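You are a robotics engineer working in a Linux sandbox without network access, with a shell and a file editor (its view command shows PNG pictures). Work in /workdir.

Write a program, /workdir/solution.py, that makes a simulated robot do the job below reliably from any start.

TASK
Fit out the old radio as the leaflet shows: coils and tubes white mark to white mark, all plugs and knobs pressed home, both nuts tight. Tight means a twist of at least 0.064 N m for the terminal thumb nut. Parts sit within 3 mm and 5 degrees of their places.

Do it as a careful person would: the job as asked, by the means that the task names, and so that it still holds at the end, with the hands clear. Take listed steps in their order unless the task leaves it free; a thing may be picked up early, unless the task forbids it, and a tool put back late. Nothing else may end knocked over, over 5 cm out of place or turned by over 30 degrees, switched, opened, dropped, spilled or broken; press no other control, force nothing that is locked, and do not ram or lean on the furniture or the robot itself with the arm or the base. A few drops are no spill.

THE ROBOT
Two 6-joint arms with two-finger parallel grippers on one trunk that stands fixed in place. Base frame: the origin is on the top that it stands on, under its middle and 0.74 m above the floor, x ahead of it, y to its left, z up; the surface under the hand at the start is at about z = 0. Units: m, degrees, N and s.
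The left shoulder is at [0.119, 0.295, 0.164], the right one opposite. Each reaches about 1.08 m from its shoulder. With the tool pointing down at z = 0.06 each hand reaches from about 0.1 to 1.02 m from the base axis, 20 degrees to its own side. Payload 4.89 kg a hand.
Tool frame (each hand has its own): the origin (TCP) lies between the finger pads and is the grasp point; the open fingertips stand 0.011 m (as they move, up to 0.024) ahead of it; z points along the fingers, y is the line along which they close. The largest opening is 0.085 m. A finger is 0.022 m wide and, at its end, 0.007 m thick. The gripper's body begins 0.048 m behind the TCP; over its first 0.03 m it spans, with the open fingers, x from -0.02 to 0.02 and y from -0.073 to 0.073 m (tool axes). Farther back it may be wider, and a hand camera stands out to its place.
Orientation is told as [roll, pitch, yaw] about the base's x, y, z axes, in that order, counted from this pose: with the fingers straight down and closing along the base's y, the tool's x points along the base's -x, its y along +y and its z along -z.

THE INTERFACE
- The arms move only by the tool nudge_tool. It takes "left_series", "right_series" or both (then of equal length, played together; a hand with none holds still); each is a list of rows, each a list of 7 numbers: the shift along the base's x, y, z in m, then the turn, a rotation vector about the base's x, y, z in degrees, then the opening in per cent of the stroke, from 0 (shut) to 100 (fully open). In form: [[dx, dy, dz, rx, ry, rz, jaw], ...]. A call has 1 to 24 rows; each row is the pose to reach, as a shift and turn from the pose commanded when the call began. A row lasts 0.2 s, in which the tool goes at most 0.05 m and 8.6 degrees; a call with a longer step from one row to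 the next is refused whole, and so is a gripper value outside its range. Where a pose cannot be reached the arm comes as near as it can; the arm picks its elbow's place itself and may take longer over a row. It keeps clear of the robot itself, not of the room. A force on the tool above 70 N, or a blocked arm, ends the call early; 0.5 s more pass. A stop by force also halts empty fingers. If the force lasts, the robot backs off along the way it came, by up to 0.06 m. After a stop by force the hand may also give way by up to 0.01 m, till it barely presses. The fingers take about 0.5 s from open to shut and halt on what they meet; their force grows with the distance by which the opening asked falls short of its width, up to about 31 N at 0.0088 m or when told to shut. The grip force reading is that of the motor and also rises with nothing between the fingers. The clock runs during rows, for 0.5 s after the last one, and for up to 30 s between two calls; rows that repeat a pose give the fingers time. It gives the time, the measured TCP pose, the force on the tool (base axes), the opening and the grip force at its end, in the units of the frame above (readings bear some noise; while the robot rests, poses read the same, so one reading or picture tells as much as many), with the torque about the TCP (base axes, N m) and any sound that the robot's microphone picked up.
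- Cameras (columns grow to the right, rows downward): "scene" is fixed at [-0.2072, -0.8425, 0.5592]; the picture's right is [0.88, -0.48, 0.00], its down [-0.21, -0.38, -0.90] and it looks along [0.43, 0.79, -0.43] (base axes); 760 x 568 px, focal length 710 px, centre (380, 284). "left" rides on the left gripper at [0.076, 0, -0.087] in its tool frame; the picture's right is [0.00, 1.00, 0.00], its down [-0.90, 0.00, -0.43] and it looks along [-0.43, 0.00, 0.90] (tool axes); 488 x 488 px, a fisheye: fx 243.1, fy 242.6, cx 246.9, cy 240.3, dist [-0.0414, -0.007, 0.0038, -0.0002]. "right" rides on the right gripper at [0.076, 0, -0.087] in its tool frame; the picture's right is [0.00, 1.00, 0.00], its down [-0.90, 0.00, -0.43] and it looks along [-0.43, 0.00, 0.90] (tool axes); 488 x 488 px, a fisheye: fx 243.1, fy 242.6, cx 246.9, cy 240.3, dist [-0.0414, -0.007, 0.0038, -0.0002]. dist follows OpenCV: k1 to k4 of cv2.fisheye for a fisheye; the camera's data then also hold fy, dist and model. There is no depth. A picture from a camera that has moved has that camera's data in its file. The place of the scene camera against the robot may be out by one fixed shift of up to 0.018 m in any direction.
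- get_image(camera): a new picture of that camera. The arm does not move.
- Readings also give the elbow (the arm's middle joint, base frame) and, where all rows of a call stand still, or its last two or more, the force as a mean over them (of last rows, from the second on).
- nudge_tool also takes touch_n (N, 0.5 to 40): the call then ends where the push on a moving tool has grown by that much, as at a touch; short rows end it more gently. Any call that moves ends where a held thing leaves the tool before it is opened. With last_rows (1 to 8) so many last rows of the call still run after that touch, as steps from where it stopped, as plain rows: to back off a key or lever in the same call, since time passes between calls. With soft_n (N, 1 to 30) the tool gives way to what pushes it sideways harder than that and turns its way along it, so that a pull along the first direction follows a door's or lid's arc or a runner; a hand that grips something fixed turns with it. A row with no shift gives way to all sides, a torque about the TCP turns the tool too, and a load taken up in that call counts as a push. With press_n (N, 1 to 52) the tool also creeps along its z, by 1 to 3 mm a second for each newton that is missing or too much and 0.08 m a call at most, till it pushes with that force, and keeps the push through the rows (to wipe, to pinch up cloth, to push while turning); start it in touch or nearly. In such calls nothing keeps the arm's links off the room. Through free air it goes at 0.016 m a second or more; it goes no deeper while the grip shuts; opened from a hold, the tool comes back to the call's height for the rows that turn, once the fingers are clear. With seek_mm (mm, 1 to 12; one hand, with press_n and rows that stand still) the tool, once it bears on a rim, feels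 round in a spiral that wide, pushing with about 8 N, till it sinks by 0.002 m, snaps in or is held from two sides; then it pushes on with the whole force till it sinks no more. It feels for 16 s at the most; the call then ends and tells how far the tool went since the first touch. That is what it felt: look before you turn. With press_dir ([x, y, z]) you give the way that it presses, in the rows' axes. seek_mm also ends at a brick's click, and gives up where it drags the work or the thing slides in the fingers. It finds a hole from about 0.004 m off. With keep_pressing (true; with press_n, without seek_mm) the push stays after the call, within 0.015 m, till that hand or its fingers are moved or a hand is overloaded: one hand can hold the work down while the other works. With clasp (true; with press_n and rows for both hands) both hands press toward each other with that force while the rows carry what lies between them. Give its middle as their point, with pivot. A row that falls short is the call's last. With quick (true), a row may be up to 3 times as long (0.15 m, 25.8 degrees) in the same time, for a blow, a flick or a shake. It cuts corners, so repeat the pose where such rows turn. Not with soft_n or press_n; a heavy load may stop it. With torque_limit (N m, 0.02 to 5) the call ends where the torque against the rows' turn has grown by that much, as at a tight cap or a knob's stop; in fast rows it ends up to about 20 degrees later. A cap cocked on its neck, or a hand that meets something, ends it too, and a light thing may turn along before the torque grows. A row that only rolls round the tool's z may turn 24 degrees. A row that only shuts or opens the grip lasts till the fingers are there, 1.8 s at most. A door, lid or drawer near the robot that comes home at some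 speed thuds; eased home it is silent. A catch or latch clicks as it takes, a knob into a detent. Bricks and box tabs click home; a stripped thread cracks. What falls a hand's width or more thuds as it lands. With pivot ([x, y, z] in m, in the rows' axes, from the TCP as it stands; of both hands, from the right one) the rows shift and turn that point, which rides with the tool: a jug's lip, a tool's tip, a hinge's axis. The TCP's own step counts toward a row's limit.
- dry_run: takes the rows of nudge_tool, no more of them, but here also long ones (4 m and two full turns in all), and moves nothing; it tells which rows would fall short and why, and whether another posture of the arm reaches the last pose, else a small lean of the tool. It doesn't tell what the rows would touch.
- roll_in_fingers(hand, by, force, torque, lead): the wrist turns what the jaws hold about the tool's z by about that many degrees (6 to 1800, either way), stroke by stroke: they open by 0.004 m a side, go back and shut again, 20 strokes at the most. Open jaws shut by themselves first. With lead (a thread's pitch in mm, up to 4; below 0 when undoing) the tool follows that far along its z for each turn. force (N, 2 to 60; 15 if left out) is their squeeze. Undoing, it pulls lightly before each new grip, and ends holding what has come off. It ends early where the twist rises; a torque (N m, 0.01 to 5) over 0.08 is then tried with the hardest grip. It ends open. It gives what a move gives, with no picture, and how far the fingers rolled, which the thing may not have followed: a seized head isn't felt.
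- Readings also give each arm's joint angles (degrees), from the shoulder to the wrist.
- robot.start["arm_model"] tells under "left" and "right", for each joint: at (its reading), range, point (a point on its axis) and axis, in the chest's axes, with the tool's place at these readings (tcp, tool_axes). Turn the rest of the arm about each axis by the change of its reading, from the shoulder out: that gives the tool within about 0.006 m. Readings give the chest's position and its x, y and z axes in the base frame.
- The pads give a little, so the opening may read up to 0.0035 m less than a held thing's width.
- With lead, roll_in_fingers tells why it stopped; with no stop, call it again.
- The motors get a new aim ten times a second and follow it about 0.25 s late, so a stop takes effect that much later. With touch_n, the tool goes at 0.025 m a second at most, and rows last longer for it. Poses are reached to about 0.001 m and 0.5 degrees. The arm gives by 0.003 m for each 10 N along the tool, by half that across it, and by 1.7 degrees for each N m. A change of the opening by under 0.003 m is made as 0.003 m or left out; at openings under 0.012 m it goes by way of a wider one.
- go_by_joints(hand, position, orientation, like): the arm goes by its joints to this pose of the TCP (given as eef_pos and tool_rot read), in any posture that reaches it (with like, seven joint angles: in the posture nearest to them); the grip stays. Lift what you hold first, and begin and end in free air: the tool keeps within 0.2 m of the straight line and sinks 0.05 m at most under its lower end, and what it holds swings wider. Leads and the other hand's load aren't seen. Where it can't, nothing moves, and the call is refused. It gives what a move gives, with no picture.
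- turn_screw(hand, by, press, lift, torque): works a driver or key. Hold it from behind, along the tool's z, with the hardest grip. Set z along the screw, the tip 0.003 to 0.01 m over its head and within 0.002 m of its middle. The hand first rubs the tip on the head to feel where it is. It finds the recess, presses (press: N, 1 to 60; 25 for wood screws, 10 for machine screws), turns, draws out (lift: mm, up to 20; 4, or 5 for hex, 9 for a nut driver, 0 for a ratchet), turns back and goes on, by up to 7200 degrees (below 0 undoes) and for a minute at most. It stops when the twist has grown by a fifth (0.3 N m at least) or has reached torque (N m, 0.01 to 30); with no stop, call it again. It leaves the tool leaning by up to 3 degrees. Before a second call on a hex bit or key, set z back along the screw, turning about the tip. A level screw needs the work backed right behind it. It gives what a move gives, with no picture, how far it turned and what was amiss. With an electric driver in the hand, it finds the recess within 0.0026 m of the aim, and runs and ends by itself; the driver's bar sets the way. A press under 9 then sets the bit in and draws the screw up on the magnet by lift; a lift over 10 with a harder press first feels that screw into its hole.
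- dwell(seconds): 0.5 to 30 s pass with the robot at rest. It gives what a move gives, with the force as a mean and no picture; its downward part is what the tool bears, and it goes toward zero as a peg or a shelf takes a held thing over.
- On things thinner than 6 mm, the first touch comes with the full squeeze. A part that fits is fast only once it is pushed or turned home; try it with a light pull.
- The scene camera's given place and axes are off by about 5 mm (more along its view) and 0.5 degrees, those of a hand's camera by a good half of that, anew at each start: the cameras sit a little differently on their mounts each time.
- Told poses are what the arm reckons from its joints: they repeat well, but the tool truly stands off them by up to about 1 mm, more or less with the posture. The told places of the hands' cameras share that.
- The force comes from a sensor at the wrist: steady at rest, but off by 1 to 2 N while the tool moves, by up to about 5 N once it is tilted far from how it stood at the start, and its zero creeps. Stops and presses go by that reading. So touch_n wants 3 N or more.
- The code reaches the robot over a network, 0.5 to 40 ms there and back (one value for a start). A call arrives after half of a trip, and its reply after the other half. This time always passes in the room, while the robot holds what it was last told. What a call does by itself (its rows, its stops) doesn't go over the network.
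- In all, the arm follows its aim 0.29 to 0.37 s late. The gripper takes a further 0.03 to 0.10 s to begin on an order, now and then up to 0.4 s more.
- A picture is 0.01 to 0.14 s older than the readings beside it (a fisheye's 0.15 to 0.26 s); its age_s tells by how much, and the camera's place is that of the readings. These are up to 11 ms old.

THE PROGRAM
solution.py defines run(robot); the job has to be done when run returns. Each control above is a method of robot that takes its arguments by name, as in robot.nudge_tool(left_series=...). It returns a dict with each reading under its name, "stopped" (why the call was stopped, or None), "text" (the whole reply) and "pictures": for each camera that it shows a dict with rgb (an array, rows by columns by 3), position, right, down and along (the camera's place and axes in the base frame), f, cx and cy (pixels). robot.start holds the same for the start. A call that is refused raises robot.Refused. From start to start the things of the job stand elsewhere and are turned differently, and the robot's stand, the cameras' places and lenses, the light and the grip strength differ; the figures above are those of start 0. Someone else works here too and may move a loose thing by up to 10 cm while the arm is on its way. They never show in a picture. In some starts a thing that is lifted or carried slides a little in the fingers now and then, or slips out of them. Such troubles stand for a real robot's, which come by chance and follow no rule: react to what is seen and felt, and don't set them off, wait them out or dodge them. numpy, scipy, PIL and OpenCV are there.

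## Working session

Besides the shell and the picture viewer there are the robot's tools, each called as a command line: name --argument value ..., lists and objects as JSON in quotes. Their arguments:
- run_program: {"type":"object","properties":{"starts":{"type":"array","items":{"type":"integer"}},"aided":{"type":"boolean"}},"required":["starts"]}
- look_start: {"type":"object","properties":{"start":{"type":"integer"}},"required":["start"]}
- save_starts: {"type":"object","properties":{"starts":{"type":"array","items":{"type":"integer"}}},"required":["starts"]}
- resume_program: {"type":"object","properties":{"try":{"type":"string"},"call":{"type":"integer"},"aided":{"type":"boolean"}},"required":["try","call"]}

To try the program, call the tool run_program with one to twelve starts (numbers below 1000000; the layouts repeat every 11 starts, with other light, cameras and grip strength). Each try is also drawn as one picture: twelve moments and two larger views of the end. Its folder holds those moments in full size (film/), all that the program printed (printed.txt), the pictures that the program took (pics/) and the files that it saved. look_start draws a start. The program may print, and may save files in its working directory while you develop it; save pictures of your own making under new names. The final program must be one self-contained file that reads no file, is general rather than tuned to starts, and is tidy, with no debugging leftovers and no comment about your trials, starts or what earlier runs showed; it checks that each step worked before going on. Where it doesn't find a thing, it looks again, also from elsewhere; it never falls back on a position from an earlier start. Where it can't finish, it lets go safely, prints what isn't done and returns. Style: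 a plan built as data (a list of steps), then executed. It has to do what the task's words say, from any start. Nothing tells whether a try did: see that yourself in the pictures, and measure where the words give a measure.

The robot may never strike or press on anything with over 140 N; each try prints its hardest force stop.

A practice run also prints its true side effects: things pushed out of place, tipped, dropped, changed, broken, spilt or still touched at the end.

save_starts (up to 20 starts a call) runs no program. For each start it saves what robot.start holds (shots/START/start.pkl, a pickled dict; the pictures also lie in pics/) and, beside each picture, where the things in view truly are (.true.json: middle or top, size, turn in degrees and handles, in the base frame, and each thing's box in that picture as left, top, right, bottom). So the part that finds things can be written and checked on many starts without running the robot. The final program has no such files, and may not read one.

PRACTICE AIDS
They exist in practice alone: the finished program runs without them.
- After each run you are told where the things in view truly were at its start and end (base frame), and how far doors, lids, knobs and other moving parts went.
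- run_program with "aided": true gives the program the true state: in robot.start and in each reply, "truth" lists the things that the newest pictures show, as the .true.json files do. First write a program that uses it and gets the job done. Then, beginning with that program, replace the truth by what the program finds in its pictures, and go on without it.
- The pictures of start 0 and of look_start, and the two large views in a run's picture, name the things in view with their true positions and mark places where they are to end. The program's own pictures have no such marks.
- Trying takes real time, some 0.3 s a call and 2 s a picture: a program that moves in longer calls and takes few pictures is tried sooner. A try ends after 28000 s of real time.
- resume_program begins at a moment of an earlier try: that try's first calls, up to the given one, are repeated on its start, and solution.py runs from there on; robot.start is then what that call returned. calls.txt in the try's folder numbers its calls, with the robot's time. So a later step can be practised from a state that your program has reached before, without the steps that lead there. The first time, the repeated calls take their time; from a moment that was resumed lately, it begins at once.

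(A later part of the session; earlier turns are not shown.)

```bash
cd /workdir; cat dev/c4_chart.py dev/d1_grips.py dev/d2_scene.py
```

```text
# ---------------------------------------------------------------------------------------------
# Finding things on the bench
# ---------------------------------------------------------------------------------------------

CELL = 0.002


def hues(rgb):
    level = np.log(rgb + np.float32(4))
    return level - level[..., 1:2] * np.float32((1, 0, 1))


def mat_hue(views):
    """The mat's colour for one camera: the commonest one in front of the robot."""
    points = np.mgrid[0.1:0.55:0.01, -0.5:0.5:0.01, 0:1].reshape(3, -1).T
    seen = []
    for view in views:
        local = apply(inverse(view.place()), points)
        seen.append(hues(view.sample(view.rgb, view.pixels(local[view.sees(local)])))[:, [0, 2, 1]])
    seen = np.vstack(seen)
    hue = np.median(seen, 0)
    for width in (0.15, 0.08):
        hue = np.median(seen[norm(seen[:, :2] - hue[:2]) < width], 0)
    return hue


class Chart:
    """Views laid flat on a level plane and merged: for each tint, how well each cell matches it."""

    def __init__(self, views, mats, height, low, high):
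        self.low = np.array(low, float)
        xs, ys = (np.arange(a, b, CELL, dtype=np.float32) for a, b in zip(low, high))
        self.points = np.stack(np.broadcast_arrays(xs[:, None], ys[None], np.float32(height)), -1)
        self.tints = {name: np.zeros(self.points.shape[:2], np.float32) for name in TINTS}
        total = np.full(self.points.shape[:2], 1e-9, np.float32)
        for view in views:
            local = apply(inverse(view.place()), self.points).astype(np.float32)
            seen = view.sees(local)
            colour = hues(view.sample(view.rgb, view.pixels(local)))[..., [0, 2, 1]] - np.float32(mats[view.hand])
            plain = np.float32(seen & (norm(colour[..., :2]) < 0.11) & (abs(colour[..., 2]) < 0.8))[..., None]
            blurred = cv2.GaussianBlur(np.concatenate([colour * plain, plain], -1), (0, 0), 12)
            colour -= blurred[..., :3] / (blurred[..., 3:] + 0.01)
            distance = norm(local)
            steepness = (view.place()[2, 3] - height) / distance
            weight = np.float32(seen * np.maximum(steepness, 0) ** 8 / distance ** 2)
            total += weight
            for name, (middle, spread) in TINTS.items():
                off = (colour - np.float32(middle)) / np.float32(spread)
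                self.tints[name] += weight * np.exp(-0.5 * np.einsum("ijk,ijk->ij", off, off))
        for tint in self.tints.values():
            tint /= total
        self.seen = total > 1e-3
        self.tints["thing"] = self.seen - self.tints["mat"]

    def erase(self, solids):
        """Blank out the cells under the solids."""
        for solid in solids:
            level = self.points * (1, 1, 0) + Z * solid.place[2, 3]
            covered = solid.distance(level) < 0.002
            for name, tint in self.tints.items():
                tint[covered] = 0.6 * (name == "mat")

    def matches(self, look, angles=(0,), count=6, least=0.35):
        """The best places for a look: score, middle and angle of each."""
        u, v = np.mgrid[-120:121, -120:121] * CELL / MM
        half = int(max(np.hypot(u, v)[region(u, v)].max() for _, region, _ in look) * MM / CELL) + 1
        u, v = np.mgrid[-half:half + 1, -half:half + 1] * CELL / MM
        best, best_angle = np.zeros((2, *self.seen.shape), np.float32)
        for angle in angles:
            cos, sin = np.cos(np.radians(angle)), np.sin(np.radians(angle))
            kernels = {}
            for name, region, weight in look:
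                inside = region(u * cos + v * sin, v * cos - u * sin)
                kernels[name] = kernels.get(name, 0) + np.float32(inside * weight / inside.sum())
            score = sum(cv2.filter2D(self.tints[name], -1, kernel, borderType=cv2.BORDER_CONSTANT)
                        for name, kernel in kernels.items())
            best_angle[score > best] = angle
            best = np.maximum(best, score)
        cells = np.argwhere((best == ndimage.maximum_filter(best, 13)) & (best > least))
        found = [(float(best[i, j]), self.low + CELL * np.array([i, j]), float(best_angle[i, j])) for i, j in cells]
        return sorted(found, key=lambda match: -match[0])[:count]


def best_views(views, point, count):
    """The views that show a point best."""
    shown = [(norm(local), i) for i, view in enumerate(views)
             for local in [apply(inverse(view.place()), point)] if view.sees(local)]
    return [views[i] for _, i in sorted(shown)[:count]]


def fit_resting(kind, place, views, floor=0.0):
    """Fit a part that rests on a floor. One end of a plug may lie on something; only several views tell."""
    if not kind.base:
        return fit(kind.shape, place, views, [0.005, 0.005, 0.0005, 0, 0, 0], (5, 4, 3, 2, 1.5))[:2]
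    if len(views) > 1:
        place = fit(kind.shape, place, views, [0.004, 0.005, 0.005, 8, 5, 0], (4, 3, 2, 1.5))[0]
        level = kind.resting(kind.middle(place), heading(place[:3, 2]), floor)
        rise = BELLY * (place[2, 2] - level[2, 2])
        rise *= abs(rise) > 0.0035
        place = frame(level[:3, 3] + Z * max(-rise, 0), level[:3, 2] + Z * rise / BELLY, Z)
    return fit(kind.shape, place, views, [0.0005, 0.005, 0.005, 8, 0.7, 0], (6, 4, 3, 2, 1.5))[:2]


def find_board(chart, views, shape, look):
    """The pose of a flat thing that stands on the bench, or None."""
    fits = []
    for score, middle, angle in chart.matches(look, range(0, 180, 3), 2, 0.5):
        near = best_views(views, (*middle, 0.02), 4)
        for half_turn in (0, 180):
            place = pose((*middle, 0), turn(Z * (angle + half_turn)))
            place, support, _ = fit(shape, place, near, [0.006, 0.006, 0.0003, 0, 0, 3], (5, 4, 3, 2, 1.5))
            fits.append((score + support, support, place))
    _, support, place = max(fits, key=lambda entry: entry[0], default=(0, 0, None))
    return place if support > 0.28 else None


def find_parts(chart, views, kind, floor=0.0):
    """What may be parts of a kind, each with its merit, the surest first."""
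    found = []
    for score, middle, angle in chart.matches(kind.look, range(0, 360, 12) if kind.base else (0,), 6, 0.45):
        place = kind.resting(middle, angle, floor)
        place, support = fit_resting(kind, place, best_views(views, kind.middle(place), 4), floor)
        found.append((score + support, Part(kind, place)))
    return sorted(found, key=lambda entry: -entry[0])


# ---------------------------------------------------------------------------------------------
# Choosing how to take hold
# ---------------------------------------------------------------------------------------------

HOVER = 0.065


@dataclass
class Grasp:
    """A way to take a part off the table; one that is not `direct` serves only to lay it elsewhere."""
    part: Part
    tool: np.ndarray
    width: float
    spare: float
    direct: bool
    hand: str = None


def side_grip(width, along=9, depth=12, roll=0, pitch=0, flip=0):
    """The tool across a plug, coming from its +x side, with the camera toward the pins."""
    axes = turn(Z * roll) @ turn(Y * pitch) @ frame((0, 0, 0), -X, -Z)[:3, :3] @ turn(Z * flip)
    return backed(pose(Z * along * MM, axes), finger_reach(width) - depth * MM)


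def top_grip(kind, yaw=0, pitch=0):
    """The tool over a part's top; when it leans, the fingertips go no lower than when it is upright."""
    reach = finger_reach(kind.width * MM)
    tips = pointing_down(Z * (kind.hold * MM - reach + 0.011 * abs(np.sin(np.radians(pitch)))), yaw)
    return backed(tips @ pose(axes=turn(Y * pitch)), reach)


def grasps(part):
    """The ways to take a part off the table, each with what speaks against it."""
    kind = part.kind
    if not kind.base:
        for yaw, pitch, spare in itertools.product(range(0, 360, 15), (0, -15, 15, -28, 28), (16, 8)):
            tool = pose(part.place[:3, 3]) @ top_grip(kind, yaw, pitch)
            yield (pitch != 0) * 8 + abs(pitch) / 10 + (spare < 16), Grasp(part, tool, kind.width * MM, spare * MM, not pitch)
        return
    level, top = frame(part.place[:3, 3], part.place[:3, 2], Z), kind.length / MM
    spots = [(9, kind.base, 0), (4, kind.base, 1), (-13, 14.5, 4)]
    spots += [(along, 2 * kind.shape.bodies[0].radius((along + np.arange(-11, 12)) * MM).max() / MM, 9)
              for along in (38, 60, top)]
    for (along, width, cost), depth, roll, pitch, flip, spare in itertools.product(
            spots, (12, 7), (0, -15, 15, -30, 30), (0, 20, -20, 40), (0, 180), (16, 8)):
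        if along == 9 or (abs(pitch) < 30 and (along > 0 or (pitch == 0 and abs(roll) < 20))):
            cost += abs(roll) / 10 + abs(pitch) / 12 + flip / 180 + (depth < 12) + (spare < 16)
            tool = level @ side_grip(width * MM, along, depth, roll, pitch, flip)
            yield cost, Grasp(part, tool, width * MM, spare * MM, along < 20)


def crowding(leeway):
    """What speaks against a move that has so little room."""
    return max(0, 7 - leeway / MM) + 8 * max(0, 2 - leeway / MM)


def best_grasp(body, parts, suitable, failed):
    """The best grasp for any of the parts, or None.

    Only the suitable hands can go on with a part, and grasps like those that failed count as worse.
    """
    options = []
    for cost, grasp in itertools.chain(*map(grasps, parts)):
        closed, opened = (hand_balls(gap) for gap in (grasp.width, grasp.width + grasp.spare))
        if (apply(grasp.tool, closed[:, :3])[:, 2] - closed[:, 3]).min() > 0.0012:
            opened[:, :3] = apply(grasp.tool, opened[:, :3])
            for hand in HANDS:
                shift, angle = apart(body.aim[hand], grasp.tool)
                across = max(0, grasp.tool[1, 3] * (1 if hand == "right" else -1))
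                alike = [apart(miss.tool, grasp.tool) for miss in failed if miss.hand == hand]
                alike = sum(max(0, 10 - off / 0.008 - swing / 6) for off, swing in alike)
                options.append((cost + 2 * shift + angle / 150 + 12 * across + alike + 12 * (hand not in suitable),
                                replace(grasp, hand=hand, direct=grasp.direct and hand in suitable), opened))
    best, limit = None, 50
    for cost, grasp, balls in sorted(options, key=lambda option: option[0]):
        if cost > limit:
            break
        if body.arms[grasp.hand].solve(grasp.tool) is None:
            continue
        if cost + crowding(body.room.gap(balls[None], [grasp.part])[0]) < limit:
            cost += crowding(body.leeway(grasp.hand, [backed(grasp.tool, HOVER), grasp.tool],
                                         grasp.width + grasp.spare, [grasp.part]))
            if cost < limit:
                best, limit = grasp, cost
    return best


# ---------------------------------------------------------------------------------------------
# What is where
# ---------------------------------------------------------------------------------------------

BENCH = (-0.04, -0.68), (0.72, 0.72)
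SURVEY = [(x, y * side) for side in (1, -1) for x, y in ((0.42, 0.38), (0.24, 0.36), (0.14, 0.15), (0.38, 0.10))]
SECOND_LOOK = [(x, y) for y in (0.45, 0.22, 0, -0.22, -0.5) for x in (0.47, 0.22)]
SURE = 1.15  # colour score plus edge support from which a part counts as found


class Scene:
    """The things on the bench, as the hand cameras show them."""

    def __init__(self, body):
        self.body, self.room = body, body.room
        self.mounts, self.mats = dict.fromkeys(HANDS, CAMERA_MOUNT), {}
        self.radio, self.holder, self.surveyed = None, None, False
        self.loose, self.fitted, self.leaflet_foot = [], [], []
        self.room.solids["leaflet"] = [s for y in (-0.2, 0.2) for s in moved(LEAFLET, pose((0.44, y, 0)))]
        self.room.solids["other work"] = [Solid(pose((0.3, -0.85, 0)), np.array((0.4, 0.22, 0.06)))]

    def view(self, hand, picture):
        return View(picture, hand, {h: self.body.tool(h) for h in HANDS}, self.body.bare_hull(), self.mounts)

    def look(self, hand):
        self.body.rest(hand, 1)
        return self.view(hand, self.body.robot.get_image(camera=hand)["pictures"][hand])

    def past_fitted(self, view):
        """The view without what the fitted parts and the loads in the hands hide."""
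        balls = [part.kind.balls(part.place) for part in self.fitted]
        balls += [np.column_stack([apply(view.tools[hand], load[:, :3]), load[:, 3]])
                  for hand, load in self.body.load.items() if load is not None]
        return view.behind(np.vstack(balls)) if balls else view

    def watch(self, spots, yaw=0.0):
        """Views from high above those of the spots that a hand can get over."""
        views = []
        for x, y in spots:
            near = "left" if y > 0 else "right"
            for hand, swing in itertools.product((near, other(near)), (0, -45, 45, -90, 90, 180)):
                tool = pointing_down((x, y, 0.285), yaw + swing * np.sign(y or 1))
                tool = shifted(tool, -CAMERA_MOUNT[0, 3] * tool[:3, 0])
                if self.body.load[hand] is None and self.body.leeway(hand, [tool], STROKE) > 0.008:
                    try:
                        self.body.jaw[hand] = STROKE
                        self.body.travel(hand, tool)
                    except Trouble:
                        continue
                    views.append(self.past_fitted(self.look(hand)))
                    break
        return views

    def chart(self, views, height, bounds=BENCH, boards=True):
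        """A chart of the views from which everything that is already known has been blanked out."""
        chart = Chart(views, self.mats, height, *bounds)
        chart.erase(self.leaflet_foot)
        for name in ("radio", "holder") if boards else ():
            chart.erase(self.room.solids.get(name, [])[:1])
        return chart

    def find_left_wall(self, views):
        self.mats["left"] = mat_hue(views)
        chart = Chart(views, self.mats, 0, (0.2, 0.3), (0.55, 0.8))
        mat = np.flatnonzero(chart.tints["mat"].sum(0) > 0.5 * np.maximum(chart.seen.sum(0), 40))
        if len(mat):
            self.room.left_wall = chart.points[0, mat[-1], 1] + 0.04

    def find_fixtures(self, views):
        """Find the leaflet, the radio and the tube holder, as far as they are not known yet."""
        if not self.leaflet_foot:
            for _, middle, angle in self.chart(views, 0.002).matches(LEAFLET_LOOK, range(-6, 7), 1, 0.65):
                place = pose((*middle, 0), turn(Z * angle))
                self.room.solids["leaflet"], self.room.back_wall = moved(LEAFLET, place), middle[0] + 0.21
                self.leaflet_foot = [Solid(place @ pose((0.15, 0, 0)), np.array((0.15, 0.22, 0.01)))]
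        if self.radio is None:
            self.set_radio(find_board(self.chart(views, 0.022), views, RADIO, RADIO_LOOK))
        if self.holder is None:
            self.set_holder(find_board(self.chart(views, 0.02), views, HOLDER, HOLDER_LOOK))

    def set_holder(self, place):
        if place is not None:
            self.holder, self.room.solids["holder"] = place, moved(HOLDER.bodies, place)

    def set_radio(self, place):
        if place is not None and self.radio is not None:
            for part in self.fitted:
                self.put(part, place @ inverse(self.radio) @ part.place)
        if place is not None:
            self.radio, self.room.solids["radio"] = place, moved(RADIO.bodies, place)

    def put(self, part, place):
        part.place = place
        self.room.solids[part] = moved(part.kind.shape.bodies, place)

    def add(self, part, group=None):
        (self.loose if group is None else group).append(part)
        self.put(part, part.place)

    def forget(self, part):
        self.room.solids.pop(part, None)
        self.loose = [known for known in self.loose if known is not part]

    def missing(self, wanted):
        kinds = list(wanted)
        for part in self.loose:
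            if part.kind in kinds:
                kinds.remove(part.kind)
        return kinds

    def find_loose(self, views, wanted):
        """Add those of the wanted parts that are not known yet and that the views show."""
        if not self.missing(wanted):
            return
        charts = {True: self.chart(views, 0.018), False: self.chart(views, 0.005)}
        blanked = []
        for kind in dict.fromkeys(self.missing(wanted)):
            for part in self.loose:
                for chart in charts.values() if part not in blanked else ():
                    chart.erase([Solid(pose(b[:3]), np.full(3, b[3] + 0.002), True) for b in part.kind.balls(part.place)])
            blanked = list(self.loose)
            for merit, part in find_parts(charts[bool(kind.base)], views, kind):
                crowded = any(known.kind is kind and norm(known.middle - part.middle) < 0.8 * kind.width * MM
                              for known in self.loose)
                if merit > SURE and kind in self.missing(wanted) and not crowded:
                    self.add(part)

    def calibrate(self, hand, views):
        """Learn how the hand's camera sits on its mount by turning it above the radio."""
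        for height, yaw in itertools.product((0.14, 0.19), sorted(range(-180, 180, 15), key=abs)):
            tools = [pointing_down((*self.radio[:2, 3], height), yaw + swing) for swing in (-90, 0, 90)]
            if self.body.leeway(hand, tools, STROKE) > 0.015:
                break
        self.body.travel(hand, tools[0], tools[1:])
        close = [self.look(hand)]
        for _ in tools[1:]:
            self.body.spin(hand, -90)
            close.append(self.look(hand))
        far = best_views([view for view in views if view.hand == hand], self.radio[:3, 3], 3)
        place, support, change = fit(RADIO, self.radio, close + far, [0.004, 0.004, 0.0003, 0.1, 0.1, 1],
                                     (7, 5, 4, 3, 2, 1.5, 1.5), camera_sigma=[0.004] * 3 + [0.6] * 3)
        if support < 0.4:
            raise Trouble("the radio is not where it was seen")
        self.mounts[hand] = nudged(self.mounts[hand], change)
        self.set_radio(place)

    def survey(self, wanted):
        """Look over the whole bench, calibrate the cameras and find everything."""
        self.radio = None
        views = [self.look(hand) for hand in HANDS] + self.watch(SURVEY[:2])
        self.find_left_wall([view for view in views if view.hand == "left"])
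        for spots, yaw in ((SURVEY[2:], 0), (SECOND_LOOK, 90)):
            if self.radio is None or self.holder is None or not self.leaflet_foot:
                views += self.watch(spots, yaw)
                self.mats = {hand: mat_hue([view for view in views if view.hand == hand]) for hand in HANDS}
                self.find_fixtures(views)
        if self.radio is None:
            raise Trouble("the radio was not found")
        for hand in reversed(HANDS):
            self.calibrate(hand, views)
        self.refit_holder(views)
        self.find_loose(views, wanted)
        self.surveyed = True
        if self.missing(wanted):
            self.search(wanted)

    def find_radio(self):
        views = self.watch(SURVEY)
        self.set_radio(find_board(self.chart(views, 0.022, boards=False), views, RADIO, RADIO_LOOK))

    def search(self, wanted, near=None):
        """Look again for the wanted parts that are not known: near a spot first, then everywhere."""
        if near is not None:
            x, y = np.clip(near[0], 0.16, 0.47), np.clip(near[1], -0.52, 0.42)
            self.find_loose(self.watch([(x, y - 0.05), (x + 0.02, y + 0.05)]), wanted)
        views = []
        for spots, yaw in ((SURVEY, 0), (SECOND_LOOK, 90)):
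            if self.missing(wanted):
                views += self.watch(spots, yaw)
                for part in self.loose:
                    self.forget(part)
                self.find_loose(views, wanted)

    def confirm(self, part, view):
        """Check a part in a close view and correct its place; false if it is no longer there."""
        kind, view = part.kind, self.past_fitted(view)
        floor = 0.0 if kind.base else part.place[2, 3]
        place, support = fit_resting(kind, part.place, [view], floor)
        middle = kind.middle(place)
        chart = Chart([view], self.mats, middle[2] if kind.base else floor + 0.005, middle[:2] - 0.08, middle[:2] + 0.08)
        score = max([score for score, at, _ in chart.matches(kind.look, [heading(place[:3, 2])])
                     if norm(at - middle[:2]) < 0.02], default=0)
        there = support > 0.6 or (support > 0.3 and score > 0.5)
        if there:
            self.put(part, place)
        return there

    def refit_holder(self, views):
        if self.holder is not None:
            place, support, _ = fit(HOLDER, self.holder, views, [0.003, 0.003, 0.0002, 0, 0, 1], (4, 3, 2, 1.5))
            self.set_holder(place if support > 0.4 else None)

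    def refit_radio(self, view):
        """Correct the radio's place in a close view; false if it is no longer there."""
        place, support, _ = fit(RADIO, self.radio, [self.past_fitted(view)],
                                [0.003, 0.003, 0.0007, 0.1, 0.1, 0.4], (5, 3, 2, 1.5, 1.5))
        if support > 0.3:
            self.set_radio(place)
        return support > 0.3
```

```bash
cd /workdir; cat dev/h_log.py dev/x_util.py dev/lg.sh dev/pushes.py dev/t_job.py dev/fake.py dev/t16.py dev/ed.py; ls runs
```

```text
import sys, os, traceback
LOG=open('log.txt','w',buffering=1); STATE={}
def log(*a): print(*a,file=LOG)
def chain(n=2):
    f=sys._getframe(n); out=[]
    while f and f.f_code.co_name!='carry_out' and len(out)<9:
        if f.f_code.co_name not in ('call','follow','advance','<listcomp>','run','run0','wrapped','slide','<module>'): out.append(f.f_code.co_name)
        f=f.f_back
    return '.'.join(out[::-1])
def r1(v,k=1): return np.round(np.array(v,float),k).tolist()
class Proxy:
    def __init__(s,robot): s.robot=robot; s.n=0; s.start=robot.start; s.Refused=robot.Refused; s.truth=robot.start.get('truth'); s.t0=time.time()
    def __getattr__(s,name):
        def wrapped(**kw):
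            r=getattr(s.robot,name)(**kw); s.n+=1; c=chain(); job=STATE.get('job')
            if name=='get_image':
                h=kw['camera']; b=job.body; pic=dict(r['pictures'][h]); pic['rgb']=cv2.imencode('.png',np.asarray(pic['rgb'],np.uint8))[1]
                hold=job.handler.hold; sc=job.scene
                os.makedirs('v',exist_ok=True)
                pickle.dump({'pic':pic,'hand':h,'tool':{k:b.tool(k) for k in HANDS},'gap':{k:b.gap(k) for k in HANDS},'joints':{k:b.joints(k) for k in HANDS},'truth':r.get('truth'),'tag':c,'mounts':dict(sc.mounts),'mats':dict(sc.mats),'radio':sc.radio,'holder':sc.holder,
                  'hold':hold and (hold.hand,hold.kind.name,hold.grip,hold.stage),'loose':[(p.kind.name,p.place) for p in sc.loose],'fitted':[(p.kind.name,p.place) for p in sc.fitted]},open(f'v/{s.n:04d}.pkl','wb'))
                s.truth=r.get('truth'); log(s.n,c,'IMG',h); return r
            h=kw.get('hand') or ('left' if 'left_series' in kw else 'right')
            o={k:v for k,v in kw.items() if not k.endswith('series') and k!='hand'}
            ex={k:v for k,v in r.items() if k not in ('text','pictures','truth','stopped') and not k.startswith(('left_','right_','chest','time','stopped in')) and 'allow a turn' not in k and v is not None}
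            notes=[l for l in r['text'].split('\n') if not l.startswith(('left_','right_','chest','time','stopped in','heard','truth')) and 'allow a turn' not in l]
            log(s.n,c,h[0],f"t={r['time_s']}",r1(np.array(r[h+'_eef_pos'])*1000),r[h+'_tool_rot'],'F',r[h+'_force'],'g',round(r[h+'_finger_gap']*1000,1),r[h+'_grip_force'],o or '',('STOP '+r['stopped'][:110]) if r['stopped'] else '',r.get('heard') or '',' | '.join(notes)[:500])
            return r
        return wrapped
_fit=fit
def fit(shape,place,views,sigma,*a,**k):
    r=_fit(shape,place,views,sigma,*a,**k); c=chain()
    if 'find_parts' not in c and 'find_board' not in c:
        d=inverse(place)@r[0]; log('   fit',c,f'sup {r[1]:.2f}','d',r1(d[:3,3]*1000),r1(turn_vector(d[:3,:3])),'cam',r1(r[2]*[1e3,1e3,1e3,1,1,1],2) if abs(r[2]).max()>1e-7 else '')
    return r
_carry=Job.carry_out
def carry_out(self,step):
    log('=====',step.name,'wall',round(time.time()-self.body.robot.t0)); return _carry(self,step)
Job.carry_out=carry_out
_init=Job.__init__
def init(self,robot,plan): _init(self,robot,plan); STATE['job']=self
Job.__init__=init
_print=print
def print(*a,**k):
    if 'file' not in k: _print('!!',*a,file=LOG)
    _print(*a,**k)
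_approach=Handler.approach
def approach(self,g):
    log('   grasp',g.part.kind.name,g.hand,'direct' if g.direct else 'INDIRECT','at',r1(g.part.middle*1000),'tilt',round(angle_between(g.tool[:3,2],-Z)),'w',round(g.width*1000,1),'spare',g.spare); return _approach(self,g)
Handler.approach=approach
_note=Handler.note
def note(self,hand,kind,grip,stage):
    log('   hold',hand,kind.name,stage,r1(grip[:3,3]*1000),'axis',r1(grip[:3,2],3),'x',round(heading(grip[:3,0]),1)); _note(self,hand,kind,grip,stage)
Handler.note=note
for _n in ('push','screw'):
    def _w(f):
        def wrapped(self,step,hand,tool): log('   home tool',r1(tool[:3,3]*1000)); return f(self,step,hand,tool)
        return wrapped
    setattr(Job,_n,_w(getattr(Job,_n)))
run0=run
def run(robot):
    p=Proxy(robot)
    try: run0(p)
    except Exception: log(traceback.format_exc()); raise
    _print('wall',round(time.time()-p.t0),'sim',STATE['job'].body.state['time_s'],'calls',p.n)

import pickle, time
def truth_room(robot):
    room=Room(); things={}
    for t in robot.start['truth']:
        things.setdefault(t['name'],[])
        if not any(u['centre']==t['centre'] for u in things[t['name']]): things[t['name']].append(t)
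    for n,ts in things.items():
        for i,t in enumerate(ts):
            c=np.array(t['centre']); R=turn(Z*t['yaw']); s=np.array(t['size'])
            if n=='leaflet':
                T=pose((c[0],c[1],0),R)@pose((0,-0.0965,0),turn(X*60))
                room.solids[n]=[Solid(T@pose((0,0.153,-0.04)),(0.21,0.153,0.04))]
            elif t['tilt']>45:
                room.solids[f'{n}{i}']=[Solid(pose(c,R@turn(X*90)),s/2,True)]
            else: room.solids[f'{n}{i}']=[Solid(pose(c,R),s/2)]
    return room,things
def snap(b,h,name,**extra):
    b.rest(h,1)
    r=b.robot.get_image(camera=h)
    pickle.dump({'pic':r['pictures'][h],'hand':h,'tool':{k:b.tool(k) for k in HANDS},'gap':{k:b.gap(k) for k in HANDS},'truth':r.get('truth'),**extra},open(f'{name}.pkl','wb'))
    return r
def viewing(target,dist,az,tilt,roll=0):
    """tool pose whose camera looks at target; az: where the camera stands, tilt from vertical"""
    back=turn(Z*az)@turn(Y*tilt)@Z
    cam=frame(np.asarray(target)+back*dist,-back,turn(Z*az)@-Y)
    cam=spun(cam,roll)@pose(axes=turn(X*-10))
    return cam@inverse(CAMERA_MOUNT)
def show(b,h,tag=''):
    s=b.state; d,a=apart(b.aim[h],b.tool(h))
    print(tag,h,'t',s['time_s'],'pos',s[h+'_eef_pos'],'rot',s[h+'_tool_rot'],'F',s[h+'_force'],'T',s[h+'_wrist_torque'],'gap',s[h+'_finger_gap'],s[h+'_grip_force'],'err',((b.tool(h)-b.aim[h])[:3,3]*1000).round(1),round(a,2),(s['stopped'] or '')[:50],flush=True)
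def look(b,h,mounts,name=None,**extra):
    r=b.robot.get_image(camera=h); pic=r['pictures'][h]
    tools={k:b.tool(k) for k in HANDS}
    if name: pickle.dump({'pic':pic,'hand':h,'tool':tools,'gap':{k:b.gap(k) for k in HANDS},'joints':{k:b.joints(k) for k in HANDS},'truth':r.get('truth'),**extra},open(f'{name}.pkl','wb'))
    balls=np.vstack([np.concatenate(b.arms[k].balls(b.joints(k),b.gap(k)),1)[0] for k in HANDS])
    v=View(pic,h,tools,balls,mounts); v.truth=r.get('truth'); return v
def extra(b):
    print('   ',{k:v for k,v in b.state.items() if k not in ('text','pictures','truth') and not k.startswith(('left_','right_','chest','time')) and 'allow a turn' not in k and v is not None},flush=True)
class Resumed:
    def __init__(s,robot):
        s.robot=robot; s.Refused=robot.Refused
        s.start={**pickle.load(open('/workdir/shots/0/start.pkl','rb')),**robot.start}
    def __getattr__(s,n): return getattr(s.robot,n)
def mm(b,h,tag,ref=(0,0,0)):
    s=b.state; print(tag,np.round((np.array(s[h+'_eef_pos']))*1000-ref,1),s[h+'_tool_rot'],'F',s[h+'_force'],'T',s[h+'_wrist_torque'],'g',round(s[h+'_finger_gap']*1000,1),s.get('heard') or '',(s['stopped'] or '')[27:90],flush=True)
#!/bin/bash
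# lg.sh run from to
awk -v a=$2 -v b=$3 '/^[0-9]+ /{n=$1} n>=a&&n<=b' /workdir/runs/$1/log.txt | grep -v -E 'look.rest|inspect.spin|inspect.look' | sed -e 's/approach.approach/approach/; s/fetch.pick/pick/; s/STOP stopped in row/STOP/; s/(\(left\|right\) hand)//; s/the force on the tool changed by as much as was asked.*/touch/; s/; the commanded pose is now th[a-z ]*//; s/head pan, tilt: [^]]*]//' | cut -c1-${4:-250}
import re,sys,glob,numpy as np
for d in sorted(glob.glob(f'/workdir/runs/{sys.argv[1]}_*')):
    step=''; out=[]
    for l in open(d+'/log.txt'):
        if l.startswith('====='): step=l.split()[1][:3]+l.split()[-3]
        m=re.search(r'home tool \[(.*)\]',l)
        if m: home=np.array(eval(m.group(1)))
        m=re.match(r'(\d+) (\S+) ([lr]) t=\S+ (\[.*?\]) (\[.*?\]) F (\[.*?\]) g (\S+) (\S+)',l)
        if m and re.search(r'(push|screw)\.feel$',m.group(2)):
            p=np.array(eval(m.group(4)))-home; out.append(f'| {step} {p[2]:.1f}')
        if m and re.search(r'push\.press\.rest$',m.group(2)):
            p=np.array(eval(m.group(4)))-home; out.append(f'>{p[2]:.1f}({np.hypot(*p[:2]):.1f}){"" if " snap" in l else " NOSNAP g"+m.group(7)}')
        if m and 'press_top' in m.group(2) and ' snap' in l: out.append('topsnap')
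        if m and 'press_top.press.rest' in m.group(2): out.append('TOP')
    print(d[-3:],*out)
from fake import *
import dv,fake
G=dv.__dict__
SC=pickle.load(open('SC.pkl','rb')); KN={k.name:k for k in KINDS.values()}
class F2(Fake):
    def nudge_tool(s,**kw):
        if 'press_n' in kw: s.st['heard']='snap'
        else: s.st['heard']=None
        r=Fake.nudge_tool(s,**kw); r['text']=''; s.calls=getattr(s,'calls',0)+1; return r
    def roll_in_fingers(s,**kw):
        s.t+=160; r=dict(s.st); r['fingers rolled']=100; r['stopped']=None; return r
def go(n,seed=0,verbose=False):
    rng=np.random.default_rng(seed); rb=F2(n); job=Job(rb,PLAN); sc=job.scene; b=job.body; H=job.handler; D=SC[n]
    def survey(wanted):
        sc.watch(SURVEY[:2]); sc.room.left_wall=D['wall'][0]; v=sc.watch(SURVEY[2:])
        sc.room.left_wall,sc.room.back_wall=D['wall']; sc.room.solids['leaflet']=moved(LEAFLET,D['leaflet']@inverse(LEAFLET[0].place)); sc.set_radio(D['radio']); sc.room.solids['holder']=moved(HOLDER.bodies,D['holder'])
        for h in reversed(HANDS): sc.calibrate(h,[])
        for k,p in D['loose']: sc.add(Part(KN[k],p))
        sc.surveyed=True; print('   survey views',len(v)+2,round(rb.t))
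    sc.survey=survey; sc.look=lambda h:None; sc.past_fitted=lambda v:v; sc.confirm=lambda p,v:True; sc.refit_radio=lambda v:True
    G['fit']=lambda shape,place,*a,**k:(place,0.9,np.zeros(6)); G['find_mark']=lambda *a:float(rng.uniform(0,360)); G['best_views']=lambda *a:[]
    def shut(hand,width): rb.width[hand]=width; b.grip(hand,0); return True
    H.shut=shut; og=b.grip
    def grip(hand,gap):
        if gap>0: rb.width[hand]=0
        og(hand,gap)
    b.grip=grip; ofeel=b.feel
    def feel(hand,target,force=6,speed=0.025):
        if force==4 and speed==0.008: b.slide(hand,shifted(target,0.0075*Z)); return 0.0075
        return ofeel(hand,target,force,speed)
    b.feel=feel; oa=H.approach; log=[]
    def approach(g): log.append(f'{g.part.kind.name[:3]}:{g.hand[0]}{"" if g.direct else "*"}t{angle_between(g.tool[:3,2],-Z):.0f}w{g.width*1000:.0f}'); return oa(g)
    H.approach=approach
    t0=time.time()
    for step in PLAN:
        if not job.carry_out(step): break
    job.clear_away()
    print(n,'left',len(job.to_do),'sim',round(rb.t),'calls',rb.calls,'cpu',round(time.time()-t0),*log,flush=True)
if __name__=='__main__':
    for n in map(int,sys.argv[2:]): go(n,int(sys.argv[1]))
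from dv import *
import json,re
KINDS={'green radio coil':GREEN_COIL,'red radio coil':RED_COIL,'detector tube':DETECTOR,'amplifier tube':AMPLIFIER,'tuning dial':TUNING_DIAL,'filament knob':FILAMENT_KNOB,'terminal thumb nut':THUMB_NUT}
class Fake:
    class Refused(Exception): pass
    def __init__(s,n):
        s.start=pickle.load(open(f'/workdir/shots/{n}/start.pkl','rb')); s.arms={h:Arm(h,s.start) for h in HANDS}; s.t=0; s.st=dict(s.start); s.log=[]
        s.T={h:pose(s.start[h+'_eef_pos'],Rotation.from_euler('xyz',s.start[h+'_tool_rot'],degrees=True).as_matrix()@DOWN) for h in HANDS}; s.width={h:0 for h in HANDS}
    def nudge_tool(s,**kw):
        for h in HANDS:
            rows=kw.get(h+'_series')
            if not rows: continue
            assert len(rows)<=24
            base=prev=s.T[h]
            for r in rows:
                T=pose(base[:3,3]+r[:3],turn(r[3:6])@base[:3,:3]); d,a=apart(prev,T)
                rollonly=d<1e-3 and angle_between(prev[:3,2],T[:3,2])<0.2
                assert d<=0.05 and a<=(24 if rollonly else 8.6),(d,a)
                q=s.arms[h].solve(T); assert q is not None
                prev=T; s.t+=max(0.2,d/0.025 if 'touch_n' in kw else 0)
            s.T[h]=T; s.st[h+'_eef_pos']=T[:3,3].tolist(); s.st[h+'_tool_rot']=Rotation.from_matrix(T[:3,:3]@DOWN).as_euler('xyz',degrees=True).tolist()
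            s.st[h+'_joint angles']=np.insert(q,2,0).tolist(); s.st[h+'_finger_gap']=max(r[6]/100*0.085,s.width[h])
        s.t+=0.5; s.st['time_s']=s.t; s.st['stopped']=None; return dict(s.st)
def truth(n):
    T={}
    for f in glob.glob(f'/workdir/shots/{n}/pics/*.true.json'):
        for t in json.load(open(f))['things']: T[t['name'],tuple(t['centre'])]=t
    return list(T.values())
exec(open('/workdir/dev/x_truth.py').read())
from dv import *
def locate(kind,grip,views,hand,sigma,angles):
    pinch=pose(grip[:3,3]+grip[:3,2]*((0.012*Z-grip[:3,3])@grip[:3,2]))
    return [(a,)+fit(kind.shape,pinch@pose(axes=turn(Y*a))@inverse(pinch)@grip,views,sigma,(9,6,4,3,2,1.5),hand)[:2] for a in angles]
A=[0,12,-12,25,-25,40,-40,55,-55,70,-70,85,-85]
t0=time.time()
for run in ['012_start%d'%s for s in (22,23,24,26,27,30,32)]:
    fs=tags(run,'hand_over.look')[:12 if '32' not in run else 4]; out=[]
    for a,b in zip(fs[::2],fs[1::2]):
        va,vb=lv(a),lv(b); h,k,g,st=va.D['hold']; o=k[:3]
        for vs in ([va],[va,vb]):
            r=locate(KINDS[k],g,vs,h,[0.005,0.001,0.005,1,8,0],A); ang=lambda T: turn_vector((T@inverse(g))[:3,:3])[1]
            alt=max([x for x in r if abs(ang(x[1]))>15],key=lambda x:x[2])
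            o+=f" {r[0][2]:.2f}/{alt[2]:.2f}@{ang(alt[1]):.0f}"
        out.append(o)
    print(run[-2:],' | '.join(out),flush=True)
print(time.time()-t0)
def sub(f,a,b):
    s=open(f).read(); assert s.count(a)==1,(f,a,s.count(a)); open(f,'w').write(s.replace(a,b))
002_start1
003_start0
004_start0
005_start6
006_start6
007_start6
008_start6
009_start11
009_start12
010_start13
010_start14
010_start15
010_start16
010_start17
010_start18
010_start19
010_start20
010_start21
011_start0
011_start1
011_start3
011_start7
011_start8
011_start9
012_start22
012_start23
012_start24
012_start25
012_start26
012_start27
012_start28
012_start29
012_start30
012_start31
012_start32
013_start29
014_start29
015_start29
015_start32
```

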